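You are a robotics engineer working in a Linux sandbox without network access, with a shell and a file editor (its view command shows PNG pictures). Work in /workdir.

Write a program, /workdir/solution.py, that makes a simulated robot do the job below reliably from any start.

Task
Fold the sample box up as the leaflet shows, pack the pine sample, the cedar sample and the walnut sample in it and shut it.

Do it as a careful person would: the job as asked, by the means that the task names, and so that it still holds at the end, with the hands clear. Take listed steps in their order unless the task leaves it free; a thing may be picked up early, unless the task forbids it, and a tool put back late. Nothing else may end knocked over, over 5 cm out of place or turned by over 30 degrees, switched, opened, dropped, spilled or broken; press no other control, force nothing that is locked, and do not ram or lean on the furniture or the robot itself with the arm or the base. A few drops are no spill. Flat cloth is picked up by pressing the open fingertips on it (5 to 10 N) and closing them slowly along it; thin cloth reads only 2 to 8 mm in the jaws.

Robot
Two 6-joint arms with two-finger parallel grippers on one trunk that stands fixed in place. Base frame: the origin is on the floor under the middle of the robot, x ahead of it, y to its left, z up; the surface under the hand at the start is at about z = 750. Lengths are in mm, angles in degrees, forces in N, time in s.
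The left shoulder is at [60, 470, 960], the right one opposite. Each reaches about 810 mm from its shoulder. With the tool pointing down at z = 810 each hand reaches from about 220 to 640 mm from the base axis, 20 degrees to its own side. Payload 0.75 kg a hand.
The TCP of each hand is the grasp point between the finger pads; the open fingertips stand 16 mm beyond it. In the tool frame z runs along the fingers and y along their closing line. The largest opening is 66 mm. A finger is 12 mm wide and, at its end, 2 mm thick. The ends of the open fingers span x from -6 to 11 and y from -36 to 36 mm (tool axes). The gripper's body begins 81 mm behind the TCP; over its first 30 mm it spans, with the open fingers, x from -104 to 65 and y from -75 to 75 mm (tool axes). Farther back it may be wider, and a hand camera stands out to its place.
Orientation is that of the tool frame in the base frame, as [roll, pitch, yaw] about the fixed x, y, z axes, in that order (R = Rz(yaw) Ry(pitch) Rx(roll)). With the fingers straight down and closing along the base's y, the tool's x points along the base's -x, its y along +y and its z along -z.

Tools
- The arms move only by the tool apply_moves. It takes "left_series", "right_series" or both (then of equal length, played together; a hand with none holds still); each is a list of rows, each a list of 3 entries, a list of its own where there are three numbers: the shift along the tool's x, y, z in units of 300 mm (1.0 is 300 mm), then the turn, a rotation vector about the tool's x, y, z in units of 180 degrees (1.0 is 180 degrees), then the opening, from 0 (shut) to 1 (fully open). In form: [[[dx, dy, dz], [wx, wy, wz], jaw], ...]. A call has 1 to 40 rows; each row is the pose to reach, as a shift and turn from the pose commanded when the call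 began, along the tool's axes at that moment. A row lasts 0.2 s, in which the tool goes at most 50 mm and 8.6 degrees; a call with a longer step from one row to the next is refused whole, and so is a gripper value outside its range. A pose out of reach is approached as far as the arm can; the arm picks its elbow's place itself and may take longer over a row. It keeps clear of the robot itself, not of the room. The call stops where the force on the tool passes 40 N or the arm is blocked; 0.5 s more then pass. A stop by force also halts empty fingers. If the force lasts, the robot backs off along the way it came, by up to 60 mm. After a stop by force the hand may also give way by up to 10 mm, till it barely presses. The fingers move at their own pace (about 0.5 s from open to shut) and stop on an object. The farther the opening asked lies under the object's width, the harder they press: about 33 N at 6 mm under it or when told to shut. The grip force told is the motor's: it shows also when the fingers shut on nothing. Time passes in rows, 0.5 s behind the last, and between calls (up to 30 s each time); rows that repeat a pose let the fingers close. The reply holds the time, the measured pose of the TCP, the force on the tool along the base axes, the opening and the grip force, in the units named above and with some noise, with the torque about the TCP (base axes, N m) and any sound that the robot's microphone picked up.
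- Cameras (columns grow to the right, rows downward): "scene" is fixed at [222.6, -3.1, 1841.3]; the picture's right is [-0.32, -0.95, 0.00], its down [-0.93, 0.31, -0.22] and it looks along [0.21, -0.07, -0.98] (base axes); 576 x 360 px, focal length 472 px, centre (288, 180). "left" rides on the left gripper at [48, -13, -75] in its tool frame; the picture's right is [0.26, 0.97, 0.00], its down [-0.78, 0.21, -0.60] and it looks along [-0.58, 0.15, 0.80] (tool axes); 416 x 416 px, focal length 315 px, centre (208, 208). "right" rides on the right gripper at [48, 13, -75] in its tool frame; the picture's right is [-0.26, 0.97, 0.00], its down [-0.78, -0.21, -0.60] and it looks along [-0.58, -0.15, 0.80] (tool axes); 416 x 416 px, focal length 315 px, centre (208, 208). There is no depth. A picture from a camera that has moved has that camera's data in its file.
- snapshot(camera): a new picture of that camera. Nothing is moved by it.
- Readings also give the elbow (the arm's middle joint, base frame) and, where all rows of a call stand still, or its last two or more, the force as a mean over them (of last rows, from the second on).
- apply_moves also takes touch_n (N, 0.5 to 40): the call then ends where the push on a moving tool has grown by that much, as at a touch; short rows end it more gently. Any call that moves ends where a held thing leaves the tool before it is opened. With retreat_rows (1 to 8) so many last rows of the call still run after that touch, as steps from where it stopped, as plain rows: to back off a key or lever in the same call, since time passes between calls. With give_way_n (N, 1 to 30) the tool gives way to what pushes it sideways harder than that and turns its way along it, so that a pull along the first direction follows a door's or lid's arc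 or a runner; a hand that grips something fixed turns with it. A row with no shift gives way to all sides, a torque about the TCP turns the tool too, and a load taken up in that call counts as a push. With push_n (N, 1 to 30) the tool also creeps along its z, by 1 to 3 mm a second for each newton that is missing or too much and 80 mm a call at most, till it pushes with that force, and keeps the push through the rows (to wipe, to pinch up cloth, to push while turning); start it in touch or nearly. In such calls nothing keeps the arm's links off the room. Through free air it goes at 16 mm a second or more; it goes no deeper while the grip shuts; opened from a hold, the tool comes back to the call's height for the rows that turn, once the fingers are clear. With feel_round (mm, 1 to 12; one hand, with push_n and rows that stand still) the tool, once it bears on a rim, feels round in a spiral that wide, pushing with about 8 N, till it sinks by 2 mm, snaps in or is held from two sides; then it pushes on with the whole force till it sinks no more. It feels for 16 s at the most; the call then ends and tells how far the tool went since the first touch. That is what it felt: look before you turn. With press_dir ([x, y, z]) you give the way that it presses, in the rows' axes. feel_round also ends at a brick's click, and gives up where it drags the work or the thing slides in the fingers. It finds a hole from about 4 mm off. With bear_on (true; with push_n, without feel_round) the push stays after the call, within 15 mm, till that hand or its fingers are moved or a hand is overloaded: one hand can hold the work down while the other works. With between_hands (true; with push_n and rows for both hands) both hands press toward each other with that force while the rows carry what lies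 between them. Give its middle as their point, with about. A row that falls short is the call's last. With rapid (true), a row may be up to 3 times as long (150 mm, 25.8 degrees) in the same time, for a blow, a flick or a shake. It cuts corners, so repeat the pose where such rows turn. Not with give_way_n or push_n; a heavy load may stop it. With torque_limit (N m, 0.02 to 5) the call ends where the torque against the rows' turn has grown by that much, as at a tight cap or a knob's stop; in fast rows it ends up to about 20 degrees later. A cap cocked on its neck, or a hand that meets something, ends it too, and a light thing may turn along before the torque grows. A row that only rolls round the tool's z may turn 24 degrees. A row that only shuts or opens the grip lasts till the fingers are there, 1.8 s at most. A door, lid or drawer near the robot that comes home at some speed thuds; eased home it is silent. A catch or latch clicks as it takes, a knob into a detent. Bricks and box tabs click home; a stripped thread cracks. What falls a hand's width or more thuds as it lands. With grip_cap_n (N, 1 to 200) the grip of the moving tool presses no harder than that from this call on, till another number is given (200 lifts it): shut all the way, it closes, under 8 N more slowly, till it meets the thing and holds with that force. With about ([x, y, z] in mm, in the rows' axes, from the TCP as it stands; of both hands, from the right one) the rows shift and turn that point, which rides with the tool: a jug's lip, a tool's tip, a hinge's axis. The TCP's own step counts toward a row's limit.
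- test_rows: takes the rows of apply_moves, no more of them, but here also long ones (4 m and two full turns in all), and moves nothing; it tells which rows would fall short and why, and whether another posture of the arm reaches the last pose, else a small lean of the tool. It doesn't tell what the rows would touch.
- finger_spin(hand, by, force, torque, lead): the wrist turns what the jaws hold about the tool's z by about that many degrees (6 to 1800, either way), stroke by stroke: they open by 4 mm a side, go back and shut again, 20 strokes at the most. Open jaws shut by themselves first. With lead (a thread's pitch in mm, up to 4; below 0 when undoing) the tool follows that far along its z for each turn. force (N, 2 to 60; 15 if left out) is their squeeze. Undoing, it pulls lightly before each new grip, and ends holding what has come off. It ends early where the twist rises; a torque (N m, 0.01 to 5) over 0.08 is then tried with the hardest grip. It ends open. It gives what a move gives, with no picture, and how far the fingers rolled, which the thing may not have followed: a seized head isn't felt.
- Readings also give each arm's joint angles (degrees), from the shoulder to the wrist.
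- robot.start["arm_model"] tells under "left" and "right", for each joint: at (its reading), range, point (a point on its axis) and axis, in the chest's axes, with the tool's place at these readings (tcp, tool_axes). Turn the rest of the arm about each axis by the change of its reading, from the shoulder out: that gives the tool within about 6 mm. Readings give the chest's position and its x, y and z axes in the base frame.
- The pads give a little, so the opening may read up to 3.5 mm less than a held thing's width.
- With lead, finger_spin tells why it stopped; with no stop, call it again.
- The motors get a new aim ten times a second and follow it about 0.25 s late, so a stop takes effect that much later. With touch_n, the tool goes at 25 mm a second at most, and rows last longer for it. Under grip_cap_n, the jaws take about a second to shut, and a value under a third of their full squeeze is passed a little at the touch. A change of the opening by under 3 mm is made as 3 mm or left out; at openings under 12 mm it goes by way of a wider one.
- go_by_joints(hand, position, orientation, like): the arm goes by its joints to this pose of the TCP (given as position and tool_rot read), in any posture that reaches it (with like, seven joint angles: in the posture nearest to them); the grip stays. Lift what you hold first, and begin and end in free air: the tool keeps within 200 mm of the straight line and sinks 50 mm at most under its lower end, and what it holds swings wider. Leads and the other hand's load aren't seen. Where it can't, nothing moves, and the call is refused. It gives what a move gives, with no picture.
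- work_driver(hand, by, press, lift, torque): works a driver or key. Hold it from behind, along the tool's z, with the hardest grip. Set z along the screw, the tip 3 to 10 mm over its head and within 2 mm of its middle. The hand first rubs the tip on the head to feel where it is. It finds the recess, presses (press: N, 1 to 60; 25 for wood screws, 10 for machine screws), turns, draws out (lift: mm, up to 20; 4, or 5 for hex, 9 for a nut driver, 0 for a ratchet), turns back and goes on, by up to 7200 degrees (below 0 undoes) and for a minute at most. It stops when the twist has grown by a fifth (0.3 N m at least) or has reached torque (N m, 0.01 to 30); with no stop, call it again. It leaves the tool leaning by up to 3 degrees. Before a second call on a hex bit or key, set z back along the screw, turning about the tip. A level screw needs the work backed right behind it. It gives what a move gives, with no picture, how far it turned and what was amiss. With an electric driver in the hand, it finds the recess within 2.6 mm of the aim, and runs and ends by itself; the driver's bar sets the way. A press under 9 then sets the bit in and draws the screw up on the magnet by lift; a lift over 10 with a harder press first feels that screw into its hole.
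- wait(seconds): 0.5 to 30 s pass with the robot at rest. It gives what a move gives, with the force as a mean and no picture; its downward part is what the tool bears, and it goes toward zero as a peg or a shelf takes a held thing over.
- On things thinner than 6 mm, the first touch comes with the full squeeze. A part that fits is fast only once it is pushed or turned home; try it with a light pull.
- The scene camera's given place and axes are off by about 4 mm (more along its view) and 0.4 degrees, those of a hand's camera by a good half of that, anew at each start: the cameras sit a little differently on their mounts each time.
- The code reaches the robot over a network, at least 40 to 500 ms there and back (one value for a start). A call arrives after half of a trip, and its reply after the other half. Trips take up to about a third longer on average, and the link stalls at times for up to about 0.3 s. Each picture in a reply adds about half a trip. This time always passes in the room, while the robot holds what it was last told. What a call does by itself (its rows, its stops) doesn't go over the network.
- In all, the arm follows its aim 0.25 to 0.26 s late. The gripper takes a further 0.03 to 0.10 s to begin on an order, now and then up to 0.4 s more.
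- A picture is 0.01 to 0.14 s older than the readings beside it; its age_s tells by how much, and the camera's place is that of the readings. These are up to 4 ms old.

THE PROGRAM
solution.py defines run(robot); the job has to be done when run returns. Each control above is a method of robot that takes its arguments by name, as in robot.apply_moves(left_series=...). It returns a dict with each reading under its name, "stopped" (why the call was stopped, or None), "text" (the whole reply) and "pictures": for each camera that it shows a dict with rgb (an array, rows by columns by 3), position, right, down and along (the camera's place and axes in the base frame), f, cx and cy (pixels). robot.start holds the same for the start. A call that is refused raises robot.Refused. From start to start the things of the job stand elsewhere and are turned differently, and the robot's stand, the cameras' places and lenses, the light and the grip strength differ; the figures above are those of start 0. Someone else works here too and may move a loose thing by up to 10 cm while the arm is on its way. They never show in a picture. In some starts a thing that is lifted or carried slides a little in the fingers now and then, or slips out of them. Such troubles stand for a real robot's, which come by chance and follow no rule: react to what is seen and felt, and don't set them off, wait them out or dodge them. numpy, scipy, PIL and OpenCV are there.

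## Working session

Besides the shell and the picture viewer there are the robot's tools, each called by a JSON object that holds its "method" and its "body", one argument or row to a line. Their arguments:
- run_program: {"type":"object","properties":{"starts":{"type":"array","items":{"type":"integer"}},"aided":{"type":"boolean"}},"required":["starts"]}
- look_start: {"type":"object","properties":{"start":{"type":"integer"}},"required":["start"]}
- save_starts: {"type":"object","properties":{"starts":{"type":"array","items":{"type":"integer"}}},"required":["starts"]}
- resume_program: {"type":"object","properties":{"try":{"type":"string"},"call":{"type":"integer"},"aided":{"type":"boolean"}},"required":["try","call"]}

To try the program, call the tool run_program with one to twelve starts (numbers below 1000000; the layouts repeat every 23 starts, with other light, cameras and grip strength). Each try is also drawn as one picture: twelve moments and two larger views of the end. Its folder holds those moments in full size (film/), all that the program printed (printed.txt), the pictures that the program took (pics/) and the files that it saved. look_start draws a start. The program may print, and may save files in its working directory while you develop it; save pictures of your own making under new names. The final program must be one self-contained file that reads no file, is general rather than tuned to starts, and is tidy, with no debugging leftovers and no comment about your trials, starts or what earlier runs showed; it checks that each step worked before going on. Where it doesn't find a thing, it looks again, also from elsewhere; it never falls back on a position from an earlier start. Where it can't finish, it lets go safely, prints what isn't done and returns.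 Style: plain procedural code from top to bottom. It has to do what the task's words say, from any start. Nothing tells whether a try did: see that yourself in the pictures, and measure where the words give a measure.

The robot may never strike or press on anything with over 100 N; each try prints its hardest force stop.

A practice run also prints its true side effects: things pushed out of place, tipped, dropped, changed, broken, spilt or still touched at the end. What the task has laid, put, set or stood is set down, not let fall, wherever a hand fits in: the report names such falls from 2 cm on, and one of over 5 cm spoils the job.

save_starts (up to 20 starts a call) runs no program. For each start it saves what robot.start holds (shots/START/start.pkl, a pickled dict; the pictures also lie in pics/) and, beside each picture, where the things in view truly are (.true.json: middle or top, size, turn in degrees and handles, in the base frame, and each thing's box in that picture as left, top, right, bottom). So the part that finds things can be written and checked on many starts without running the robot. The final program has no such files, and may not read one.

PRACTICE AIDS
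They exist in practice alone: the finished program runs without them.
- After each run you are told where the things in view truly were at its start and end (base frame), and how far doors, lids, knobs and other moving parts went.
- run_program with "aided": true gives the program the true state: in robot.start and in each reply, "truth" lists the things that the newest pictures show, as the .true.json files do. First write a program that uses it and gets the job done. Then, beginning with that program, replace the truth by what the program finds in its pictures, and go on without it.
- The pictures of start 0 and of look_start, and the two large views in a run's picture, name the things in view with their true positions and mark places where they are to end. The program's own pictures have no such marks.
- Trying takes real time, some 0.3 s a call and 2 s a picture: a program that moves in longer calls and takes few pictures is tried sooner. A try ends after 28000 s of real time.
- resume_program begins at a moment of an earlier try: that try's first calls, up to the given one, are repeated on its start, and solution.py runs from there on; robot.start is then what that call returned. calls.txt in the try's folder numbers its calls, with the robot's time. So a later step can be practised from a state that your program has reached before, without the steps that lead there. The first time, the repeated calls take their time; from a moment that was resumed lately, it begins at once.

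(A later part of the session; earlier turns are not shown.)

View /workdir/runs/127_start549/film.png

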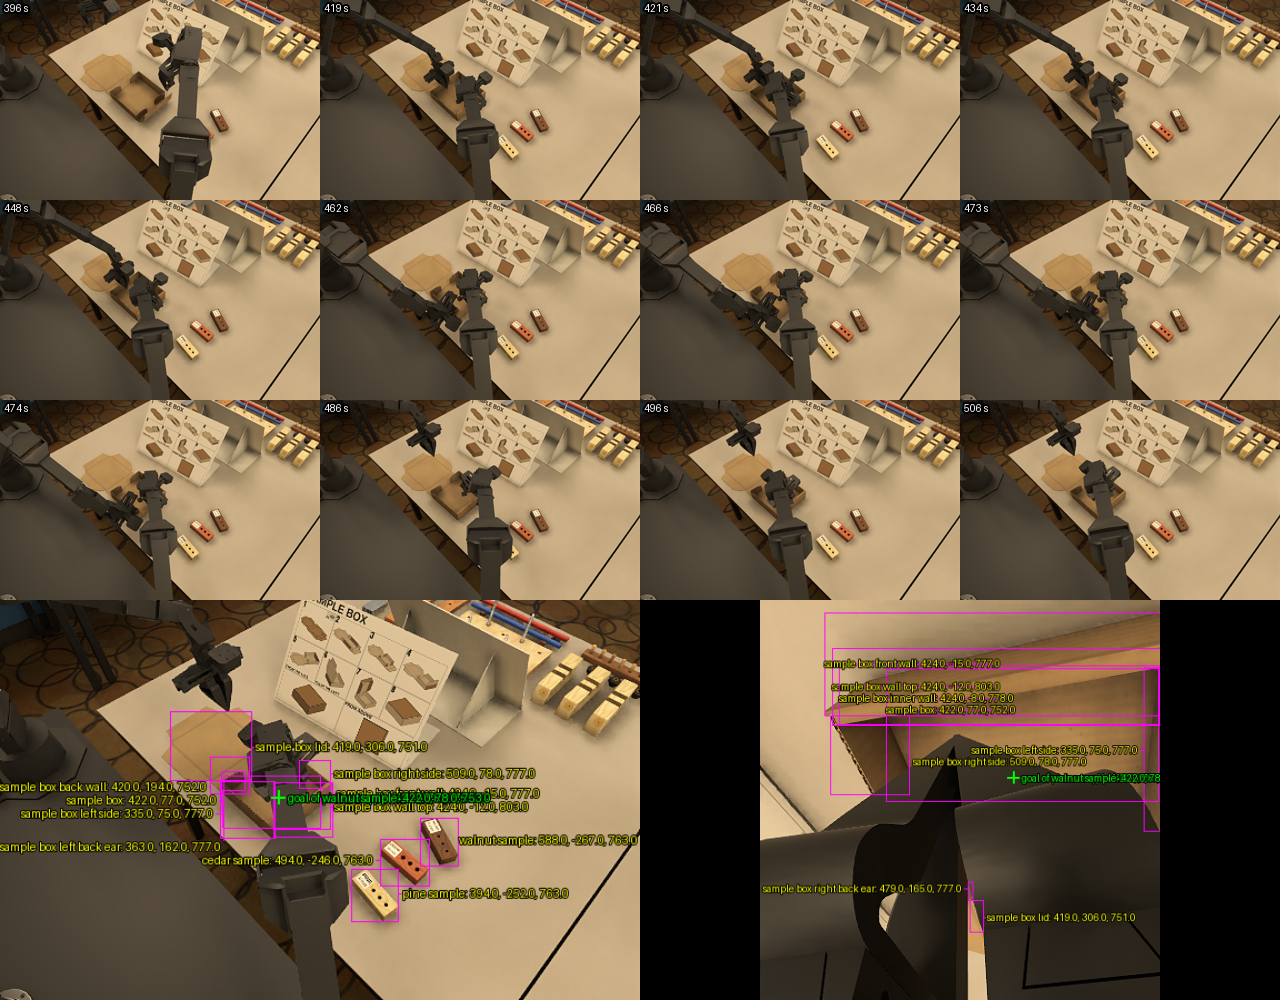

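{"method": "run_program", "body": {
  "starts": [556,557,558,559,560,561,562,563,564,565,566,572]
}}

```text
start 556: the program ran to its end; ended at 819 s after 406 calls; force stops 0; side effects: none; picture: runs/128_start556/film.png
truly, at the start (base frame, mm): sample box middle [420.0, -1.0, 751.0], turned 13.0 degrees; pine sample middle [338.0, -283.0, 763.0], turned -108.0 degrees; sample box inside top [419.0, 1.0, 753.0], turned 13.0 degrees; cedar sample middle [428.0, -296.0, 763.0], turned -67.0 degrees; walnut sample middle [570.0, -284.0, 763.0], turned -88.0 degrees; sample box left side middle [310.0, -25.0, 751.0], turned to 0.0 degrees (shut 90.0, open 0.0); sample box left back ear middle [285.0, 89.0, 751.0], turned to 0.0 degrees (shut 90.0, open 0.0); sample box back wall middle [394.0, 114.0, 751.0], turned to -0.0 degrees (shut 90.0, open 0.0); sample box left front ear middle [336.0, -140.0, 751.0], turned to -0.0 degrees (shut 90.0, open 0.0); sample box front wall middle [445.0, -115.0, 751.0], turned to -0.0 degrees (shut 90.0, open 0.0); sample box wall top middle [451.0, -144.0, 751.0], turned to -0.0 degrees (shut 90.0, open 0.0); sample box right side middle [529.0, 24.0, 751.0], turned to 0.0 degrees (shut 90.0, open 0.0); sample box inner wall middle [458.0, -171.0, 751.0], turned to 0.0 degrees (shut 90.0, open 0.0); sample box right back ear middle [504.0, 137.0, 751.0], turned to 0.0 degrees (shut 90.0, open 0.0); sample box right front ear middle [554.0, -91.0, 751.0], turned to -0.0 degrees (shut 90.0, open 0.0); sample box left lid wing middle [270.0, 204.0, 751.0], turned to 0.0 degrees (shut 90.0, open 0.0)
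truly, at the end (base frame, mm): sample box wall top middle [396.0, -47.0, 803.0], turned to 90.0 degrees (shut 90.0, open 0.0); sample box lid flap middle [397.0, -40.0, 783.0], turned to 86.3 degrees (shut 90.0, open 0.0); sample box front wall middle [396.0, -51.0, 777.0], turned to 89.5 degrees (shut 90.0, open 0.0); sample box inner wall middle [396.0, -44.0, 777.0], turned to 90.5 degrees (shut 90.0, open 0.0); sample box lid middle [397.0, 48.0, 803.0], turned to 92.1 degrees (shut 90.0, open 0.0); sample box right lid wing middle [480.0, 44.0, 783.0], turned to 88.0 degrees (shut 90.0, open 0.0); sample box right side middle [483.0, 41.0, 777.0], turned to 90.0 degrees (shut 90.0, open 0.0); sample box left lid wing middle [314.0, 45.0, 783.0], turned to 88.2 degrees (shut 90.0, open 0.0); sample box left side middle [310.0, 42.0, 777.0], turned to 90.0 degrees (shut 90.0, open 0.0); sample box back wall middle [397.0, 134.0, 777.0], turned to 87.5 degrees (shut 90.0, open 0.0); leaflet middle [771.0, 5.0, 883.0], turned -88.0 degrees
truly, parts that move: sample box left side turns from 90 (shut) to 0 (open) degrees: 0 at the start, 0 to 160.8 on the way, 90 at the end; sample box left back ear turns from 90 (shut) to 0 (open) degrees: 0 at the start, -78.2 to 158.4 on the way, 89.5 at the end; sample box back wall turns from 90 (shut) to 0 (open) degrees: -0 at the start, -0.3 to 90.6 on the way, 87.5 at the end; sample box left front ear turns from 90 (shut) to 0 (open) degrees: -0 at the start, -78.2 to 152.7 on the way, 89.6 at the end; sample box front wall turns from 90 (shut) to 0 (open) degrees: -0 at the start, -0.1 to 90.8 on the way, 89.5 at the end; sample box wall top turns from 90 (shut) to 0 (open) degrees: -0 at the start, -0 to 96.7 on the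 way, 90 at the end; sample box right side turns from 90 (shut) to 0 (open) degrees: 0 at the start, 0 to 160.9 on the way, 90 at the end; sample box inner wall turns from 90 (shut) to 0 (open) degrees: 0 at the start, 0 to 109.7 on the way, 90.5 at the end
The box is folded, packed and shut.

start 557: the program ran to its end; ended at 919 s after 421 calls; force stops 0; side effects: none; picture: runs/128_start557/film.png
truly, at the start (base frame, mm): sample box middle [420.0, 15.0, 751.0], turned 7.0 degrees; pine sample middle [358.0, -317.0, 763.0], turned -94.0 degrees; sample box inside top [419.0, 16.0, 753.0], turned 7.0 degrees; cedar sample middle [462.0, -292.0, 763.0], turned -87.0 degrees; walnut sample middle [594.0, -193.0, 763.0], turned -91.0 degrees; sample box left side middle [308.0, 2.0, 751.0], turned to 0.0 degrees (shut 90.0, open 0.0); sample box left back ear middle [295.0, 118.0, 751.0], turned to 0.0 degrees (shut 90.0, open 0.0); sample box back wall middle [406.0, 131.0, 751.0], turned to -0.0 degrees (shut 90.0, open 0.0); sample box inner wall middle [440.0, -159.0, 751.0], turned to 0.0 degrees (shut 90.0, open 0.0); sample box left front ear middle [322.0, -115.0, 751.0], turned to -0.0 degrees (shut 90.0, open 0.0); sample box front wall middle [433.0, -102.0, 751.0], turned to -0.0 degrees (shut 90.0, open 0.0); sample box right side middle [531.0, 28.0, 751.0], turned to 0.0 degrees (shut 90.0, open 0.0); sample box left lid wing middle [291.0, 234.0, 751.0], turned to 0.0 degrees (shut 90.0, open 0.0); sample box right back ear middle [517.0, 144.0, 751.0], turned to 0.0 degrees (shut 90.0, open 0.0); sample box lid middle [393.0, 242.0, 751.0], turned to 0.0 degrees (shut 90.0, open 0.0); sample box wall top middle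 [436.0, -130.0, 751.0], turned to -0.0 degrees (shut 90.0, open 0.0)
truly, at the end (base frame, mm): sample box wall top middle [392.0, -45.0, 803.0], turned to 87.1 degrees (shut 90.0, open 0.0); sample box front wall middle [392.0, -49.0, 777.0], turned to 89.4 degrees (shut 90.0, open 0.0); sample box inner wall middle [392.0, -42.0, 778.0], turned to 92.1 degrees (shut 90.0, open 0.0); sample box lid flap middle [392.0, -37.0, 779.0], turned to 86.4 degrees (shut 90.0, open 0.0); sample box lid middle [393.0, 50.0, 801.0], turned to 93.3 degrees (shut 90.0, open 0.0); sample box right lid wing middle [475.0, 47.0, 781.0], turned to 88.0 degrees (shut 90.0, open 0.0); sample box right side middle [479.0, 43.0, 777.0], turned to 90.3 degrees (shut 90.0, open 0.0); sample box left lid wing middle [310.0, 48.0, 781.0], turned to 87.9 degrees (shut 90.0, open 0.0); sample box left side middle [306.0, 44.0, 777.0], turned to 89.6 degrees (shut 90.0, open 0.0); sample box back wall middle [393.0, 136.0, 777.0], turned to 87.6 degrees (shut 90.0, open 0.0)
truly, parts that move: sample box left side turns from 90 (shut) to 0 (open) degrees: 0 at the start, 0 to 161 on the way, 89.6 at the end; sample box left back ear turns from 90 (shut) to 0 (open) degrees: 0 at the start, -78.8 to 157.5 on the way, 89.4 at the end; sample box back wall turns from 90 (shut) to 0 (open) degrees: -0 at the start, -0.6 to 90.6 on the way, 87.6 at the end; sample box inner wall turns from 90 (shut) to 0 (open) degrees: 0 at the start, 0 to 112.6 on the way, 92.1 at the end; sample box left front ear turns from 90 (shut) to 0 (open) degrees: -0 at the start, -78.8 to 151.2 on the way, 89.6 at the end; sample box front wall turns from 90 (shut) to 0 (open) degrees: -0 at the start, -0.1 to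 90.9 on the way, 89.4 at the end; sample box right side turns from 90 (shut) to 0 (open) degrees: 0 at the start, 0 to 161.2 on the way, 90.3 at the end; sample box left lid wing turns from 90 (shut) to 0 (open) degrees: 0 at the start, 0 to 148.2 on the way, 87.9 at the end
The box is folded, packed and shut.

start 558: the program ran to its end; ended at 876 s after 470 calls; force stops 0; side effects: none; picture: runs/128_start558/film.png
truly, at the start (base frame, mm): sample box middle [488.0, -5.0, 751.0], turned 12.0 degrees; pine sample middle [309.0, -184.0, 763.0], turned -80.0 degrees; sample box inside top [488.0, -3.0, 753.0], turned 12.0 degrees; cedar sample middle [484.0, -326.0, 763.0], turned -90.0 degrees; walnut sample middle [586.0, -314.0, 763.0], turned -108.0 degrees; sample box left side middle [378.0, -28.0, 751.0], turned to 0.0 degrees (shut 90.0, open 0.0); sample box left back ear middle [354.0, 86.0, 751.0], turned to 0.0 degrees (shut 90.0, open 0.0); sample box back wall middle [464.0, 110.0, 751.0], turned to -0.0 degrees (shut 90.0, open 0.0); sample box left front ear middle [403.0, -143.0, 751.0], turned to -0.0 degrees (shut 90.0, open 0.0); sample box left lid wing middle [340.0, 201.0, 751.0], turned to 0.0 degrees (shut 90.0, open 0.0); sample box front wall middle [512.0, -120.0, 751.0], turned to -0.0 degrees (shut 90.0, open 0.0); sample box lid middle [441.0, 219.0, 751.0], turned to 0.0 degrees (shut 90.0, open 0.0); sample box wall top middle [518.0, -148.0, 751.0], turned to -0.0 degrees (shut 90.0, open 0.0); sample box right side middle [598.0, 18.0, 751.0], turned to 0.0 degrees (shut 90.0, open 0.0); sample box right back ear middle [573.0, 132.0, 751.0], turned to 0.0 degrees (shut 90.0, open 0.0); sample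 box inner wall middle [524.0, -176.0, 751.0], turned to 0.0 degrees (shut 90.0, open 0.0)
truly, at the end (base frame, mm): sample box wall top middle [398.0, -44.0, 803.0], turned to 88.6 degrees (shut 90.0, open 0.0); sample box lid flap middle [398.0, -37.0, 784.0], turned to 86.5 degrees (shut 90.0, open 0.0); sample box front wall middle [398.0, -48.0, 777.0], turned to 89.5 degrees (shut 90.0, open 0.0); sample box inner wall middle [398.0, -41.0, 778.0], turned to 91.8 degrees (shut 90.0, open 0.0); sample box lid middle [398.0, 51.0, 804.0], turned to 91.8 degrees (shut 90.0, open 0.0); sample box left lid wing middle [315.0, 48.0, 784.0], turned to 88.1 degrees (shut 90.0, open 0.0); sample box right side middle [484.0, 44.0, 777.0], turned to 90.0 degrees (shut 90.0, open 0.0); sample box left side middle [311.0, 44.0, 777.0], turned to 90.0 degrees (shut 90.0, open 0.0); sample box back wall middle [398.0, 137.0, 777.0], turned to 87.4 degrees (shut 90.0, open 0.0); leaflet middle [746.0, 11.0, 883.0], turned -83.0 degrees
truly, parts that move: sample box left side turns from 90 (shut) to 0 (open) degrees: 0 at the start, 0 to 160.7 on the way, 90 at the end; sample box left back ear turns from 90 (shut) to 0 (open) degrees: 0 at the start, -77.9 to 155.1 on the way, 89.5 at the end; sample box back wall turns from 90 (shut) to 0 (open) degrees: -0 at the start, -0.7 to 90.6 on the way, 87.4 at the end; sample box left front ear turns from 90 (shut) to 0 (open) degrees: -0 at the start, -78 to 149.5 on the way, 89.6 at the end; sample box left lid wing turns from 90 (shut) to 0 (open) degrees: 0 at the start, -0.1 to 151 on the way, 88.1 at the end; sample box front wall turns from 90 (shut) to 0 (open) degrees: -0 at the start, -0.1 to 90.8 on the way, 89.5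 at the end; sample box lid turns from 90 (shut) to 0 (open) degrees: 0 at the start, -1.2 to 91.8 on the way, 91.8 at the end; sample box wall top turns from 90 (shut) to 0 (open) degrees: -0 at the start, -0 to 97 on the way, 88.6 at the end
packing the cedar sample: the cedar sample is not where it should be
The box is folded, packed and shut.

start 559: the program ran to its end; ended at 845 s after 442 calls; force stops 0; side effects: none; picture: runs/128_start559/film.png
truly, at the start (base frame, mm): sample box middle [474.0, 46.0, 751.0], turned 8.0 degrees; pine sample middle [334.0, -297.0, 763.0], turned -104.0 degrees; sample box inside top [474.0, 48.0, 753.0], turned 8.0 degrees; cedar sample middle [439.0, -285.0, 763.0], turned -111.0 degrees; walnut sample middle [590.0, -323.0, 763.0], turned -52.0 degrees; sample box left side middle [363.0, 30.0, 751.0], turned to 0.0 degrees (shut 90.0, open 0.0); sample box left front ear middle [381.0, -86.0, 751.0], turned to -0.0 degrees (shut 90.0, open 0.0); sample box left back ear middle [346.0, 145.0, 751.0], turned to 0.0 degrees (shut 90.0, open 0.0); sample box front wall middle [491.0, -70.0, 751.0], turned to -0.0 degrees (shut 90.0, open 0.0); sample box back wall middle [457.0, 162.0, 751.0], turned to -0.0 degrees (shut 90.0, open 0.0); sample box wall top middle [496.0, -98.0, 751.0], turned to -0.0 degrees (shut 90.0, open 0.0); sample box inner wall middle [500.0, -126.0, 751.0], turned to 0.0 degrees (shut 90.0, open 0.0); sample box right side middle [585.0, 63.0, 751.0], turned to 0.0 degrees (shut 90.0, open 0.0); sample box left lid wing middle [339.0, 261.0, 751.0], turned to 0.0 degrees (shut 90.0, open 0.0); sample box right front ear middle [602.0, -53.0, 751.0], turned to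 -0.0 degrees (shut 90.0, open 0.0); sample box lid middle [440.0, 273.0, 751.0], turned to 0.0 degrees (shut 90.0, open 0.0)
truly, at the end (base frame, mm): sample box wall top middle [404.0, -42.0, 803.0], turned to 89.1 degrees (shut 90.0, open 0.0); sample box front wall middle [404.0, -45.0, 777.0], turned to 89.5 degrees (shut 90.0, open 0.0); sample box lid flap middle [404.0, -34.0, 782.0], turned to 86.1 degrees (shut 90.0, open 0.0); sample box inner wall middle [404.0, -38.0, 777.0], turned to 91.4 degrees (shut 90.0, open 0.0); sample box lid middle [402.0, 54.0, 803.0], turned to 92.3 degrees (shut 90.0, open 0.0); sample box right lid wing middle [484.0, 52.0, 783.0], turned to 88.0 degrees (shut 90.0, open 0.0); sample box right side middle [488.0, 49.0, 777.0], turned to 90.1 degrees (shut 90.0, open 0.0); sample box left lid wing middle [319.0, 49.0, 783.0], turned to 88.0 degrees (shut 90.0, open 0.0); sample box left side middle [315.0, 45.0, 777.0], turned to 90.1 degrees (shut 90.0, open 0.0); sample box back wall middle [400.0, 140.0, 777.0], turned to 87.5 degrees (shut 90.0, open 0.0); leaflet middle [736.0, 59.0, 883.0], turned -88.0 degrees
truly, parts that move: sample box left side turns from 90 (shut) to 0 (open) degrees: 0 at the start, 0 to 161.3 on the way, 90.1 at the end; sample box left front ear turns from 90 (shut) to 0 (open) degrees: -0 at the start, -78.8 to 148.1 on the way, 89.6 at the end; sample box left back ear turns from 90 (shut) to 0 (open) degrees: 0 at the start, -78.9 to 159.3 on the way, 89.5 at the end; sample box front wall turns from 90 (shut) to 0 (open) degrees: -0 at the start, -0.1 to 90.7 on the way, 89.5 at the end; sample box back wall turns from 90 (shut) to 0 (open) degrees: -0 at the start, -1.9 to 90.6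 on the way, 87.5 at the end; sample box wall top turns from 90 (shut) to 0 (open) degrees: -0 at the start, -0 to 97.2 on the way, 89.1 at the end; sample box inner wall turns from 90 (shut) to 0 (open) degrees: 0 at the start, 0 to 109.8 on the way, 91.4 at the end; sample box right side turns from 90 (shut) to 0 (open) degrees: 0 at the start, 0 to 161 on the way, 90.1 at the end
The box is folded, packed and shut.

start 560: the program ran to its end; ended at 831 s after 403 calls; force stops 0; side effects: none; picture: runs/128_start560/film.png
truly, at the start (base frame, mm): sample box middle [452.0, 20.0, 751.0], turned 0.0 degrees; sample box inside top [452.0, 22.0, 753.0], turned 0.0 degrees; cedar sample middle [440.0, -281.0, 763.0], turned -108.0 degrees; walnut sample middle [534.0, -278.0, 763.0], turned -90.0 degrees; sample box left side middle [340.0, 21.0, 751.0], turned to 0.0 degrees (shut 90.0, open 0.0); sample box left back ear middle [340.0, 137.0, 751.0], turned to 0.0 degrees (shut 90.0, open 0.0); sample box left front ear middle [339.0, -97.0, 751.0], turned to -0.0 degrees (shut 90.0, open 0.0); sample box back wall middle [452.0, 137.0, 751.0], turned to -0.0 degrees (shut 90.0, open 0.0); sample box front wall middle [451.0, -97.0, 751.0], turned to -0.0 degrees (shut 90.0, open 0.0); sample box wall top middle [451.0, -126.0, 751.0], turned to -0.0 degrees (shut 90.0, open 0.0); sample box right side middle [564.0, 19.0, 751.0], turned to 0.0 degrees (shut 90.0, open 0.0); sample box left lid wing middle [351.0, 253.0, 751.0], turned to 0.0 degrees (shut 90.0, open 0.0); sample box inner wall middle [451.0, -154.0, 751.0], turned to 0.0 degrees (shut 90.0, open 0.0); sample box lid middle [453.0, 249.0, 751.0], turned to 0.0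 degrees (shut 90.0, open 0.0); sample box right back ear middle [564.0, 136.0, 751.0], turned to 0.0 degrees (shut 90.0, open 0.0); sample box right front ear middle [563.0, -98.0, 751.0], turned to -0.0 degrees (shut 90.0, open 0.0)
truly, at the end (base frame, mm): sample box wall top middle [395.0, -51.0, 803.0], turned to 88.8 degrees (shut 90.0, open 0.0); sample box front wall middle [395.0, -55.0, 777.0], turned to 89.5 degrees (shut 90.0, open 0.0); sample box lid flap middle [395.0, -43.0, 781.0], turned to 85.6 degrees (shut 90.0, open 0.0); sample box inner wall middle [395.0, -48.0, 778.0], turned to 91.7 degrees (shut 90.0, open 0.0); sample box lid middle [397.0, 44.0, 802.0], turned to 92.7 degrees (shut 90.0, open 0.0); sample box right lid wing middle [479.0, 40.0, 782.0], turned to 88.4 degrees (shut 90.0, open 0.0); sample box right side middle [483.0, 36.0, 777.0], turned to 89.9 degrees (shut 90.0, open 0.0); sample box left lid wing middle [314.0, 43.0, 782.0], turned to 88.0 degrees (shut 90.0, open 0.0); sample box left side middle [310.0, 39.0, 777.0], turned to 89.8 degrees (shut 90.0, open 0.0); sample box back wall middle [398.0, 130.0, 777.0], turned to 87.5 degrees (shut 90.0, open 0.0); leaflet middle [732.0, 46.0, 883.0], turned -85.0 degrees
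truly, parts that move: sample box left side turns from 90 (shut) to 0 (open) degrees: 0 at the start, 0 to 160.9 on the way, 89.8 at the end; sample box left back ear turns from 90 (shut) to 0 (open) degrees: 0 at the start, -78.4 to 157.5 on the way, 89.5 at the end; sample box left front ear turns from 90 (shut) to 0 (open) degrees: -0 at the start, -78.4 to 153.4 on the way, 89.6 at the end; sample box back wall turns from 90 (shut) to 0 (open) degrees: -0 at the start, -0.8 to 90.6 on the way, 87.5 at the end; sample box front wall turns from 90 (shut) to 0 (open) degrees: -0 at the start, -0.1 to 90.8 on the way, 89.5 at the end; sample box wall top turns from 90 (shut) to 0 (open) degrees: -0 at the start, -0 to 96.4 on the way, 88.8 at the end; sample box right side turns from 90 (shut) to 0 (open) degrees: 0 at the start, 0 to 161.2 on the way, 89.9 at the end; sample box left lid wing turns from 90 (shut) to 0 (open) degrees: 0 at the start, 0 to 150.4 on the way, 88 at the end
The box is folded, packed and shut.

start 561: the program ran to its end; ended at 858 s after 429 calls; force stops 0; side effects: none; picture: runs/128_start561/film.png
truly, at the start (base frame, mm): sample box middle [429.0, -27.0, 751.0], turned 6.0 degrees; pine sample middle [336.0, -298.0, 763.0], turned -63.0 degrees; sample box inside top [429.0, -26.0, 753.0], turned 6.0 degrees; cedar sample middle [478.0, -308.0, 763.0], turned -90.0 degrees; walnut sample middle [557.0, -262.0, 763.0], turned -119.0 degrees; sample box left side middle [318.0, -39.0, 751.0], turned to 0.0 degrees (shut 90.0, open 0.0); sample box left back ear middle [306.0, 77.0, 751.0], turned to 0.0 degrees (shut 90.0, open 0.0); sample box back wall middle [417.0, 89.0, 751.0], turned to -0.0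 degrees (shut 90.0, open 0.0); sample box left front ear middle [330.0, -156.0, 751.0], turned to -0.0 degrees (shut 90.0, open 0.0); sample box front wall middle [441.0, -144.0, 751.0], turned to -0.0 degrees (shut 90.0, open 0.0); sample box right side middle [541.0, -16.0, 751.0], turned to 0.0 degrees (shut 90.0, open 0.0); sample box wall top middle [444.0, -173.0, 751.0], turned to -0.0 degrees (shut 90.0, open 0.0); sample box left lid wing middle [304.0, 194.0, 751.0], turned to 0.0 degrees (shut 90.0, open 0.0); sample box right back ear middle [529.0, 100.0, 751.0], turned to 0.0 degrees (shut 90.0, open 0.0); sample box lid middle [406.0, 201.0, 751.0], turned to 0.0 degrees (shut 90.0, open 0.0); sample box inner wall middle [447.0, -201.0, 751.0], turned to 0.0 degrees (shut 90.0, open 0.0)
truly, at the end (base frame, mm): sample box wall top middle [398.0, -43.0, 803.0], turned to 88.7 degrees (shut 90.0, open 0.0); sample box front wall middle [398.0, -47.0, 777.0], turned to 89.5 degrees (shut 90.0, open 0.0); sample box inner wall middle [398.0, -40.0, 778.0], turned to 91.5 degrees (shut 90.0, open 0.0); sample box lid flap middle [398.0, -36.0, 776.0], turned to 84.5 degrees (shut 90.0, open 0.0); sample box lid middle [398.0, 52.0, 800.0], turned to 94.1 degrees (shut 90.0, open 0.0); sample box right side middle [485.0, 45.0, 777.0], turned to 89.9 degrees (shut 90.0, open 0.0); sample box left lid wing middle [316.0, 49.0, 780.0], turned to 88.0 degrees (shut 90.0, open 0.0); sample box left side middle [312.0, 45.0, 777.0], turned to 89.9 degrees (shut 90.0, open 0.0); sample box back wall middle [398.0, 138.0, 777.0], turned to 87.6 degrees (shut 90.0, open 0.0)
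truly, parts that move: sample box left side turns from 90 (shut) to 0 (open) degrees: 0 at the start, 0 to 160.9 on the way, 89.9 at the end; sample box left back ear turns from 90 (shut) to 0 (open) degrees: 0 at the start, -78.4 to 160.6 on the way, 89.5 at the end; sample box back wall turns from 90 (shut) to 0 (open) degrees: -0 at the start, -0.4 to 90.6 on the way, 87.6 at the end; sample box left front ear turns from 90 (shut) to 0 (open) degrees: -0 at the start, -78.5 to 155.4 on the way, 89.6 at the end; sample box front wall turns from 90 (shut) to 0 (open) degrees: -0 at the start, -0.1 to 90.9 on the way, 89.5 at the end; sample box right side turns from 90 (shut) to 0 (open) degrees: 0 at the start, 0 to 161.1 on the way, 89.9 at the end; sample box wall top turns from 90 (shut) to 0 (open) degrees: -0 at the start, -0 to 96.7 on the way, 88.7 at the end; sample box left lid wing turns from 90 (shut) to 0 (open) degrees: 0 at the start, -0.3 to 149.3 on the way, 88 at the end
The box is folded, packed and shut.

start 562: the program ran to its end; ended at 874 s after 414 calls; force stops 0; side effects: none; picture: runs/128_start562/film.png
truly, at the start (base frame, mm): sample box middle [415.0, 32.0, 751.0], turned 1.0 degrees; pine sample middle [345.0, -292.0, 763.0], turned -109.0 degrees; sample box inside top [415.0, 33.0, 753.0], turned 1.0 degrees; cedar sample middle [449.0, -342.0, 763.0], turned -102.0 degrees; walnut sample middle [571.0, -330.0, 763.0], turned -74.0 degrees; sample box left side middle [303.0, 30.0, 751.0], turned to 0.0 degrees (shut 90.0, open 0.0); sample box left front ear middle [305.0, -87.0, 751.0], turned to -0.0 degrees (shut 90.0, open 0.0); sample box left back ear middle [302.0, 147.0, 751.0], turned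 to 0.0 degrees (shut 90.0, open 0.0); sample box front wall middle [417.0, -86.0, 751.0], turned to -0.0 degrees (shut 90.0, open 0.0); sample box back wall middle [414.0, 149.0, 751.0], turned to -0.0 degrees (shut 90.0, open 0.0); sample box wall top middle [417.0, -114.0, 751.0], turned to -0.0 degrees (shut 90.0, open 0.0); sample box inner wall middle [418.0, -143.0, 751.0], turned to 0.0 degrees (shut 90.0, open 0.0); sample box right side middle [528.0, 33.0, 751.0], turned to 0.0 degrees (shut 90.0, open 0.0); sample box left lid wing middle [310.0, 263.0, 751.0], turned to 0.0 degrees (shut 90.0, open 0.0); sample box right front ear middle [529.0, -84.0, 751.0], turned to -0.0 degrees (shut 90.0, open 0.0); sample box lid middle [412.0, 261.0, 751.0], turned to 0.0 degrees (shut 90.0, open 0.0)
truly, at the end (base frame, mm): sample box wall top middle [402.0, -46.0, 803.0], turned to 89.6 degrees (shut 90.0, open 0.0); sample box front wall middle [402.0, -49.0, 777.0], turned to 89.5 degrees (shut 90.0, open 0.0); sample box lid flap middle [402.0, -38.0, 780.0], turned to 85.6 degrees (shut 90.0, open 0.0); sample box inner wall middle [402.0, -42.0, 777.0], turned to 90.7 degrees (shut 90.0, open 0.0); sample box lid middle [401.0, 50.0, 801.0], turned to 93.1 degrees (shut 90.0, open 0.0); sample box right lid wing middle [483.0, 47.0, 782.0], turned to 89.2 degrees (shut 90.0, open 0.0); sample box right side middle [487.0, 43.0, 777.0], turned to 89.9 degrees (shut 90.0, open 0.0); sample box left lid wing middle [318.0, 46.0, 782.0], turned to 88.0 degrees (shut 90.0, open 0.0); sample box left side middle [314.0, 42.0, 777.0], turned to 90.0 degrees (shut 90.0, open 0.0); sample box back wall middle [400.0, 135.0, 777.0], turned to 87.5 degrees (shut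 90.0, open 0.0); leaflet middle [748.0, 55.0, 883.0], turned -91.0 degrees
truly, parts that move: sample box left side turns from 90 (shut) to 0 (open) degrees: 0 at the start, 0 to 161.2 on the way, 90 at the end; sample box left front ear turns from 90 (shut) to 0 (open) degrees: -0 at the start, -78.9 to 148.7 on the way, 89.6 at the end; sample box left back ear turns from 90 (shut) to 0 (open) degrees: 0 at the start, -78.8 to 161.2 on the way, 89.5 at the end; sample box front wall turns from 90 (shut) to 0 (open) degrees: -0 at the start, -0.1 to 90.8 on the way, 89.5 at the end; sample box back wall turns from 90 (shut) to 0 (open) degrees: -0 at the start, -0.7 to 90.6 on the way, 87.5 at the end; sample box wall top turns from 90 (shut) to 0 (open) degrees: -0 at the start, -0 to 95.8 on the way, 89.6 at the end; sample box inner wall turns from 90 (shut) to 0 (open) degrees: 0 at the start, 0 to 112.4 on the way, 90.7 at the end; sample box right side turns from 90 (shut) to 0 (open) degrees: 0 at the start, 0 to 160.9 on the way, 89.9 at the end
The box is folded, packed and shut.

start 563: the program ran to its end; ended at 809 s after 430 calls; force stops 0; side effects: none; picture: runs/128_start563/film.png
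truly, at the start (base frame, mm): sample box middle [426.0, 21.0, 751.0], turned 9.0 degrees; pine sample middle [342.0, -305.0, 763.0], turned -108.0 degrees; sample box inside top [426.0, 22.0, 753.0], turned 9.0 degrees; cedar sample middle [502.0, -342.0, 763.0], turned -120.0 degrees; walnut sample middle [602.0, -254.0, 763.0], turned -96.0 degrees; sample box left side middle [315.0, 4.0, 751.0], turned to 0.0 degrees (shut 90.0, open 0.0); sample box left back ear middle [298.0, 119.0, 751.0], turned to 0.0 degrees (shut 90.0, open 0.0); sample box left front ear middle [333.0, -112.0, 751.0], turned to -0.0 degrees (shut 90.0, open 0.0); sample box back wall middle [408.0, 137.0, 751.0], turned to -0.0 degrees (shut 90.0, open 0.0); sample box front wall middle [444.0, -95.0, 751.0], turned to -0.0 degrees (shut 90.0, open 0.0); sample box left lid wing middle [290.0, 235.0, 751.0], turned to 0.0 degrees (shut 90.0, open 0.0); sample box wall top middle [448.0, -124.0, 751.0], turned to -0.0 degrees (shut 90.0, open 0.0); sample box lid middle [391.0, 247.0, 751.0], turned to 0.0 degrees (shut 90.0, open 0.0); sample box inner wall middle [453.0, -152.0, 751.0], turned to 0.0 degrees (shut 90.0, open 0.0); sample box right side middle [537.0, 38.0, 751.0], turned to 0.0 degrees (shut 90.0, open 0.0); sample box right back ear middle [519.0, 153.0, 751.0], turned to 0.0 degrees (shut 90.0, open 0.0)
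truly, at the end (base frame, mm): sample box wall top middle [394.0, -43.0, 803.0], turned to 90.1 degrees (shut 90.0, open 0.0); sample box front wall middle [394.0, -47.0, 777.0], turned to 89.5 degrees (shut 90.0, open 0.0); sample box inner wall middle [394.0, -40.0, 777.0], turned to 90.0 degrees (shut 90.0, open 0.0); sample box lid flap middle [394.0, -35.0, 776.0], turned to 84.6 degrees (shut 90.0, open 0.0); sample box lid middle [394.0, 52.0, 800.0], turned to 94.1 degrees (shut 90.0, open 0.0); sample box right lid wing middle [477.0, 49.0, 780.0], turned to 88.0 degrees (shut 90.0, open 0.0); sample box right side middle [481.0, 45.0, 777.0], turned to 90.0 degrees (shut 90.0, open 0.0); sample box left lid wing middle [312.0, 50.0, 780.0], turned to 88.0 degrees (shut 90.0, open 0.0); sample box left side middle [308.0, 46.0, 777.0], turned to 90.0 degrees (shut 90.0, open 0.0); sample box back wall middle [395.0, 138.0, 777.0], turned to 87.6 degrees (shut 90.0, open 0.0)
truly, parts that move: sample box left side turns from 90 (shut) to 0 (open) degrees: 0 at the start, 0 to 160.9 on the way, 90 at the end; sample box left back ear turns from 90 (shut) to 0 (open) degrees: 0 at the start, -78.3 to 155.1 on the way, 89.5 at the end; sample box left front ear turns from 90 (shut) to 0 (open) degrees: -0 at the start, -78.3 to 153.4 on the way, 89.6 at the end; sample box back wall turns from 90 (shut) to 0 (open) degrees: -0 at the start, -0.3 to 90.6 on the way, 87.6 at the end; sample box front wall turns from 90 (shut) to 0 (open) degrees: -0 at the start, -0.1 to 90.7 on the way, 89.5 at the end; sample box left lid wing turns from 90 (shut) to 0 (open) degrees: 0 at the start, 0 to 149.9 on the way, 88 at the end; sample box wall top turns from 90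 (shut) to 0 (open) degrees: -0 at the start, -0.1 to 97 on the way, 90.1 at the end; sample box lid turns from 90 (shut) to 0 (open) degrees: 0 at the start, -1.1 to 94.1 on the way, 94.1 at the end
The box is folded, packed and shut.

start 564: the program ran to its end; ended at 966 s after 443 calls; force stops 0; side effects: none; picture: runs/128_start564/film.png
truly, at the start (base frame, mm): sample box middle [386.0, -4.0, 751.0], turned 5.0 degrees; pine sample middle [354.0, -311.0, 763.0], turned -85.0 degrees; sample box inside top [386.0, -2.0, 753.0], turned 5.0 degrees; cedar sample middle [454.0, -314.0, 763.0], turned -83.0 degrees; walnut sample middle [572.0, -326.0, 763.0], turned -118.0 degrees; sample box left side middle [274.0, -14.0, 751.0], turned to -0.0 degrees (shut 90.0, open 0.0); sample box front wall middle [396.0, -121.0, 751.0], turned to -0.0 degrees (shut 90.0, open 0.0); sample box back wall middle [375.0, 113.0, 751.0], turned to -0.0 degrees (shut 90.0, open 0.0); sample box left front ear middle [285.0, -131.0, 751.0], turned to -0.0 degrees (shut 90.0, open 0.0); sample box wall top middle [399.0, -150.0, 751.0], turned to -0.0 degrees (shut 90.0, open 0.0); sample box left back ear middle [264.0, 102.0, 751.0], turned to 0.0 degrees (shut 90.0, open 0.0); sample box right side middle [497.0, 6.0, 751.0], turned to 0.0 degrees (shut 90.0, open 0.0); sample box inner wall middle [401.0, -178.0, 751.0], turned to 0.0 degrees (shut 90.0, open 0.0); sample box right front ear middle [508.0, -111.0, 751.0], turned to -0.0 degrees (shut 90.0, open 0.0); sample box right back ear middle [487.0, 122.0, 751.0], turned to 0.0 degrees (shut 90.0, open 0.0); sample box lid middle [365.0, 224.0, 751.0], turned to 0.0 degrees (shut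 90.0, open 0.0)
truly, at the end (base frame, mm): sample box wall top middle [388.0, -48.0, 803.0], turned to 86.7 degrees (shut 90.0, open 0.0); sample box front wall middle [388.0, -51.0, 777.0], turned to 89.5 degrees (shut 90.0, open 0.0); sample box inner wall middle [388.0, -44.0, 778.0], turned to 93.3 degrees (shut 90.0, open 0.0); sample box lid flap middle [388.0, -40.0, 776.0], turned to 85.4 degrees (shut 90.0, open 0.0); sample box lid middle [388.0, 48.0, 800.0], turned to 93.5 degrees (shut 90.0, open 0.0); sample box right lid wing middle [471.0, 44.0, 780.0], turned to 89.2 degrees (shut 90.0, open 0.0); sample box right side middle [475.0, 41.0, 777.0], turned to 89.6 degrees (shut 90.0, open 0.0); sample box left lid wing middle [306.0, 45.0, 780.0], turned to 88.0 degrees (shut 90.0, open 0.0); sample box left side middle [302.0, 41.0, 777.0], turned to 89.6 degrees (shut 90.0, open 0.0); sample box back wall middle [389.0, 133.0, 777.0], turned to 88.1 degrees (shut 90.0, open 0.0)
truly, parts that move: sample box left side turns from 90 (shut) to 0 (open) degrees: -0 at the start, -0 to 160.9 on the way, 89.6 at the end; sample box front wall turns from 90 (shut) to 0 (open) degrees: -0 at the start, -0.2 to 91 on the way, 89.5 at the end; sample box back wall turns from 90 (shut) to 0 (open) degrees: -0 at the start, -0.6 to 90.6 on the way, 88.1 at the end; sample box left front ear turns from 90 (shut) to 0 (open) degrees: -0 at the start, -78.6 to 154.1 on the way, 89.6 at the end; sample box wall top turns from 90 (shut) to 0 (open) degrees: -0 at the start, -0 to 91.6 on the way, 86.7 at the end; sample box left back ear turns from 90 (shut) to 0 (open) degrees: 0 at the start, -78.5 to 160.8 on the way, 93.9 at the end; sample box right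 side turns from 90 (shut) to 0 (open) degrees: 0 at the start, 0 to 161 on the way, 89.6 at the end; sample box inner wall turns from 90 (shut) to 0 (open) degrees: 0 at the start, 0 to 115.3 on the way, 93.3 at the end
The box is folded, packed and shut.

start 565: the program ran to its end; ended at 869 s after 440 calls; force stops 1, the hardest at 40 N; side effects: none; picture: runs/128_start565/film.png
truly, at the start (base frame, mm): sample box middle [407.0, 33.0, 751.0], turned 17.0 degrees; pine sample middle [355.0, -329.0, 763.0], turned -91.0 degrees; sample box inside top [407.0, 35.0, 753.0], turned 17.0 degrees; cedar sample middle [463.0, -238.0, 763.0], turned -94.0 degrees; walnut sample middle [566.0, -263.0, 763.0], turned -99.0 degrees; sample box left side middle [300.0, 1.0, 751.0], turned to 0.0 degrees (shut 90.0, open 0.0); sample box left back ear middle [266.0, 113.0, 751.0], turned to 0.0 degrees (shut 90.0, open 0.0); sample box left front ear middle [334.0, -111.0, 751.0], turned to -0.0 degrees (shut 90.0, open 0.0); sample box back wall middle [374.0, 146.0, 751.0], turned to -0.0 degrees (shut 90.0, open 0.0); sample box front wall middle [441.0, -79.0, 751.0], turned to -0.0 degrees (shut 90.0, open 0.0); sample box wall top middle [450.0, -107.0, 751.0], turned to -0.0 degrees (shut 90.0, open 0.0); sample box right side middle [515.0, 66.0, 751.0], turned to 0.0 degrees (shut 90.0, open 0.0); sample box inner wall middle [458.0, -134.0, 751.0], turned to -0.0 degrees (shut 90.0, open 0.0); sample box right back ear middle [481.0, 178.0, 751.0], turned to 0.0 degrees (shut 90.0, open 0.0); sample box right front ear middle [549.0, -47.0, 751.0], turned to -0.0 degrees (shut 90.0, open 0.0); sample box left lid wing middle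 [243.0, 227.0, 751.0], turned to 0.0 degrees (shut 90.0, open 0.0)
truly, at the end (base frame, mm): sample box inside top [398.0, 43.0, 753.0], turned 1.0 degrees; sample box wall top middle [398.0, -47.0, 803.0], turned to 86.9 degrees (shut 90.0, open 0.0); sample box front wall middle [399.0, -50.0, 777.0], turned to 89.5 degrees (shut 90.0, open 0.0); sample box inner wall middle [398.0, -44.0, 778.0], turned to 92.8 degrees (shut 90.0, open 0.0); sample box lid flap middle [398.0, -39.0, 776.0], turned to 85.0 degrees (shut 90.0, open 0.0); sample box lid middle [397.0, 48.0, 800.0], turned to 94.1 degrees (shut 90.0, open 0.0); sample box right lid wing middle [480.0, 47.0, 780.0], turned to 89.2 degrees (shut 90.0, open 0.0); sample box right side middle [484.0, 42.0, 777.0], turned to 90.2 degrees (shut 90.0, open 0.0); sample box left lid wing middle [315.0, 45.0, 780.0], turned to 88.4 degrees (shut 90.0, open 0.0); sample box left side middle [311.0, 41.0, 777.0], turned to 89.9 degrees (shut 90.0, open 0.0); sample box back wall middle [397.0, 134.0, 777.0], turned to 87.6 degrees (shut 90.0, open 0.0); leaflet middle [743.0, -35.0, 883.0], turned -87.0 degrees
truly, parts that move: sample box left side turns from 90 (shut) to 0 (open) degrees: 0 at the start, 0 to 161.2 on the way, 89.9 at the end; sample box left back ear turns from 90 (shut) to 0 (open) degrees: 0 at the start, -78.9 to 159 on the way, 89.5 at the end; sample box left front ear turns from 90 (shut) to 0 (open) degrees: -0 at the start, -78.9 to 148.4 on the way, 89.6 at the end; sample box back wall turns from 90 (shut) to 0 (open) degrees: -0 at the start, -0.6 to 90.6 on the way, 87.6 at the end; sample box front wall turns from 90 (shut) to 0 (open) degrees: -0 at the start, -0.1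 to 90.8 on the way, 89.5 at the end; sample box wall top turns from 90 (shut) to 0 (open) degrees: -0 at the start, -0 to 96.4 on the way, 86.9 at the end; sample box right side turns from 90 (shut) to 0 (open) degrees: 0 at the start, 0 to 161.3 on the way, 90.2 at the end; sample box inner wall turns from 90 (shut) to 0 (open) degrees: -0 at the start, -0 to 115.5 on the way, 92.8 at the end
raising the far side: a move was stopped: stopped in row 4 (left hand): the force on the tool passed its limit at 40 N (the readings are from after the stop); the commanded pose is now the measured one
The box is folded, packed and shut.

start 566: the program ran to its end; ended at 838 s after 450 calls; force stops 0; side effects: none; picture: runs/128_start566/film.png
truly, at the start (base frame, mm): sample box middle [453.0, 42.0, 751.0], turned 19.0 degrees; pine sample middle [371.0, -297.0, 763.0], turned -70.0 degrees; sample box inside top [452.0, 44.0, 753.0], turned 19.0 degrees; cedar sample middle [467.0, -294.0, 763.0], turned -62.0 degrees; walnut sample middle [588.0, -278.0, 763.0], turned -114.0 degrees; sample box left side middle [346.0, 6.0, 751.0], turned to 0.0 degrees (shut 90.0, open 0.0); sample box left back ear middle [309.0, 117.0, 751.0], turned to 0.0 degrees (shut 90.0, open 0.0); sample box back wall middle [415.0, 153.0, 751.0], turned to -0.0 degrees (shut 90.0, open 0.0); sample box left front ear middle [384.0, -105.0, 751.0], turned to -0.0 degrees (shut 90.0, open 0.0); sample box front wall middle [490.0, -69.0, 751.0], turned to -0.0 degrees (shut 90.0, open 0.0); sample box wall top middle [499.0, -96.0, 751.0], turned to -0.0 degrees (shut 90.0, open 0.0); sample box left lid wing middle [281.0, 230.0, 751.0], turned to 0.0 degrees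 (shut 90.0, open 0.0); sample box right side middle [559.0, 78.0, 751.0], turned to 0.0 degrees (shut 90.0, open 0.0); sample box inner wall middle [509.0, -123.0, 751.0], turned to 0.0 degrees (shut 90.0, open 0.0); sample box lid middle [379.0, 259.0, 751.0], turned to 0.0 degrees (shut 90.0, open 0.0); sample box right back ear middle [521.0, 189.0, 751.0], turned to 0.0 degrees (shut 90.0, open 0.0)
truly, at the end (base frame, mm): sample box wall top middle [397.0, -45.0, 803.0], turned to 89.5 degrees (shut 90.0, open 0.0); sample box front wall middle [396.0, -48.0, 777.0], turned to 89.5 degrees (shut 90.0, open 0.0); sample box inner wall middle [397.0, -42.0, 777.0], turned to 90.9 degrees (shut 90.0, open 0.0); sample box lid flap middle [397.0, -37.0, 776.0], turned to 84.3 degrees (shut 90.0, open 0.0); sample box lid middle [399.0, 51.0, 800.0], turned to 94.1 degrees (shut 90.0, open 0.0); sample box right lid wing middle [481.0, 46.0, 780.0], turned to 88.5 degrees (shut 90.0, open 0.0); sample box right side middle [485.0, 41.0, 777.0], turned to 89.9 degrees (shut 90.0, open 0.0); sample box left lid wing middle [316.0, 50.0, 780.0], turned to 88.0 degrees (shut 90.0, open 0.0); sample box left side middle [312.0, 46.0, 777.0], turned to 89.9 degrees (shut 90.0, open 0.0); sample box back wall middle [401.0, 136.0, 777.0], turned to 87.6 degrees (shut 90.0, open 0.0)
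truly, parts that move: sample box left side turns from 90 (shut) to 0 (open) degrees: 0 at the start, 0 to 160.7 on the way, 89.9 at the end; sample box left back ear turns from 90 (shut) to 0 (open) degrees: 0 at the start, -77.7 to 160.3 on the way, 89.5 at the end; sample box back wall turns from 90 (shut) to 0 (open) degrees: -0 at the start, -0.3 to 90.7 on the way, 87.6 at the end; sample box left front ear turns from 90 (shut) to 0 (open) degrees: -0 at the start, -77.7 to 157 on the way, 89.6 at the end; sample box front wall turns from 90 (shut) to 0 (open) degrees: -0 at the start, -0.1 to 90.9 on the way, 89.5 at the end; sample box wall top turns from 90 (shut) to 0 (open) degrees: -0 at the start, -0 to 96.5 on the way, 89.5 at the end; sample box left lid wing turns from 90 (shut) to 0 (open) degrees: 0 at the start, -0.6 to 149.3 on the way, 88 at the end; sample box right side turns from 90 (shut) to 0 (open) degrees: 0 at the start, 0 to 161 on the way, 89.9 at the end
packing the cedar sample: the cedar sample is not where it should be
The box is folded, packed and shut.

start 572: the program ran to its end; ended at 857 s after 444 calls; force stops 0; side effects: none; picture: runs/128_start572/film.png
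truly, at the start (base frame, mm): sample box middle [392.0, 28.0, 751.0], turned 5.0 degrees; pine sample middle [394.0, -252.0, 763.0], turned -98.0 degrees; sample box inside top [391.0, 30.0, 753.0], turned 5.0 degrees; cedar sample middle [494.0, -246.0, 763.0], turned -91.0 degrees; walnut sample middle [588.0, -267.0, 763.0], turned -116.0 degrees; sample box left side middle [280.0, 18.0, 751.0], turned to 0.0 degrees (shut 90.0, open 0.0); sample box back wall middle [381.0, 145.0, 751.0], turned to -0.0 degrees (shut 90.0, open 0.0); sample box left back ear middle [269.0, 134.0, 751.0], turned to 0.0 degrees (shut 90.0, open 0.0); sample box right side middle [503.0, 39.0, 751.0], turned to 0.0 degrees (shut 90.0, open 0.0); sample box front wall middle [402.0, -88.0, 751.0], turned to -0.0 degrees (shut 90.0, open 0.0); sample box right back ear middle [492.0, 155.0, 751.0], turned to 0.0 degrees (shut 90.0, open 0.0); sample box left front ear middle [291.0, -99.0, 751.0], turned to -0.0 degrees (shut 90.0, open 0.0); sample box wall top middle [405.0, -117.0, 751.0], turned to -0.0 degrees (shut 90.0, open 0.0); sample box lid middle [371.0, 257.0, 751.0], turned to 0.0 degrees (shut 90.0, open 0.0); sample box left lid wing middle [269.0, 251.0, 751.0], turned to 0.0 degrees (shut 90.0, open 0.0); sample box right front ear middle [514.0, -78.0, 751.0], turned to -0.0 degrees (shut 90.0, open 0.0)
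truly, at the end (base frame, mm): sample box wall top middle [403.0, -48.0, 803.0], turned to 77.5 degrees (shut 90.0, open 0.0); sample box front wall middle [403.0, -51.0, 777.0], turned to 89.6 degrees (shut 90.0, open 0.0); sample box inner wall middle [403.0, -44.0, 779.0], turned to 101.5 degrees (shut 90.0, open 0.0); sample box lid middle [404.0, 47.0, 799.0], turned to 93.7 degrees (shut 90.0, open 0.0); sample box right side middle [491.0, 39.0, 777.0], turned to 89.6 degrees (shut 90.0, open 0.0); sample box left lid wing middle [322.0, 45.0, 779.0], turned to 88.3 degrees (shut 90.0, open 0.0); sample box left side middle [317.0, 41.0, 777.0], turned to 89.6 degrees (shut 90.0, open 0.0); sample box back wall middle [405.0, 133.0, 777.0], turned to 88.4 degrees (shut 90.0, open 0.0)
truly, parts that move: sample box left side turns from 90 (shut) to 0 (open) degrees: 0 at the start, 0 to 161.3 on the way, 89.6 at the end; sample box back wall turns from 90 (shut) to 0 (open) degrees: -0 at the start, -0.3 to 90.6 on the way, 88.4 at the end; sample box left back ear turns from 90 (shut) to 0 (open) degrees: 0 at the start, -78.9 to 159.9 on the way, 90.7 at the end; sample box right side turns from 90 (shut) to 0 (open) degrees: 0 at the start, 0 to 160.8 on the way, 89.6 at the end; sample box front wall turns from 90 (shut) to 0 (open) degrees: -0 at the start, -0.1 to 90.8 on the way, 89.6 at the end; sample box right back ear turns from 90 (shut) to 0 (open) degrees: 0 at the start, -78.1 to 157.8 on the way, 90.7 at the end; sample box left front ear turns from 90 (shut) to 0 (open) degrees: -0 at the start, -78.9 to 151.5 on the way, 89.6 at the end; sample box wall top turns from 90 (shut) to 0 (open) degrees: -0 at the start, -0 to 83.9 on the way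, 77.5 at the end
The box is folded, packed and shut.
```

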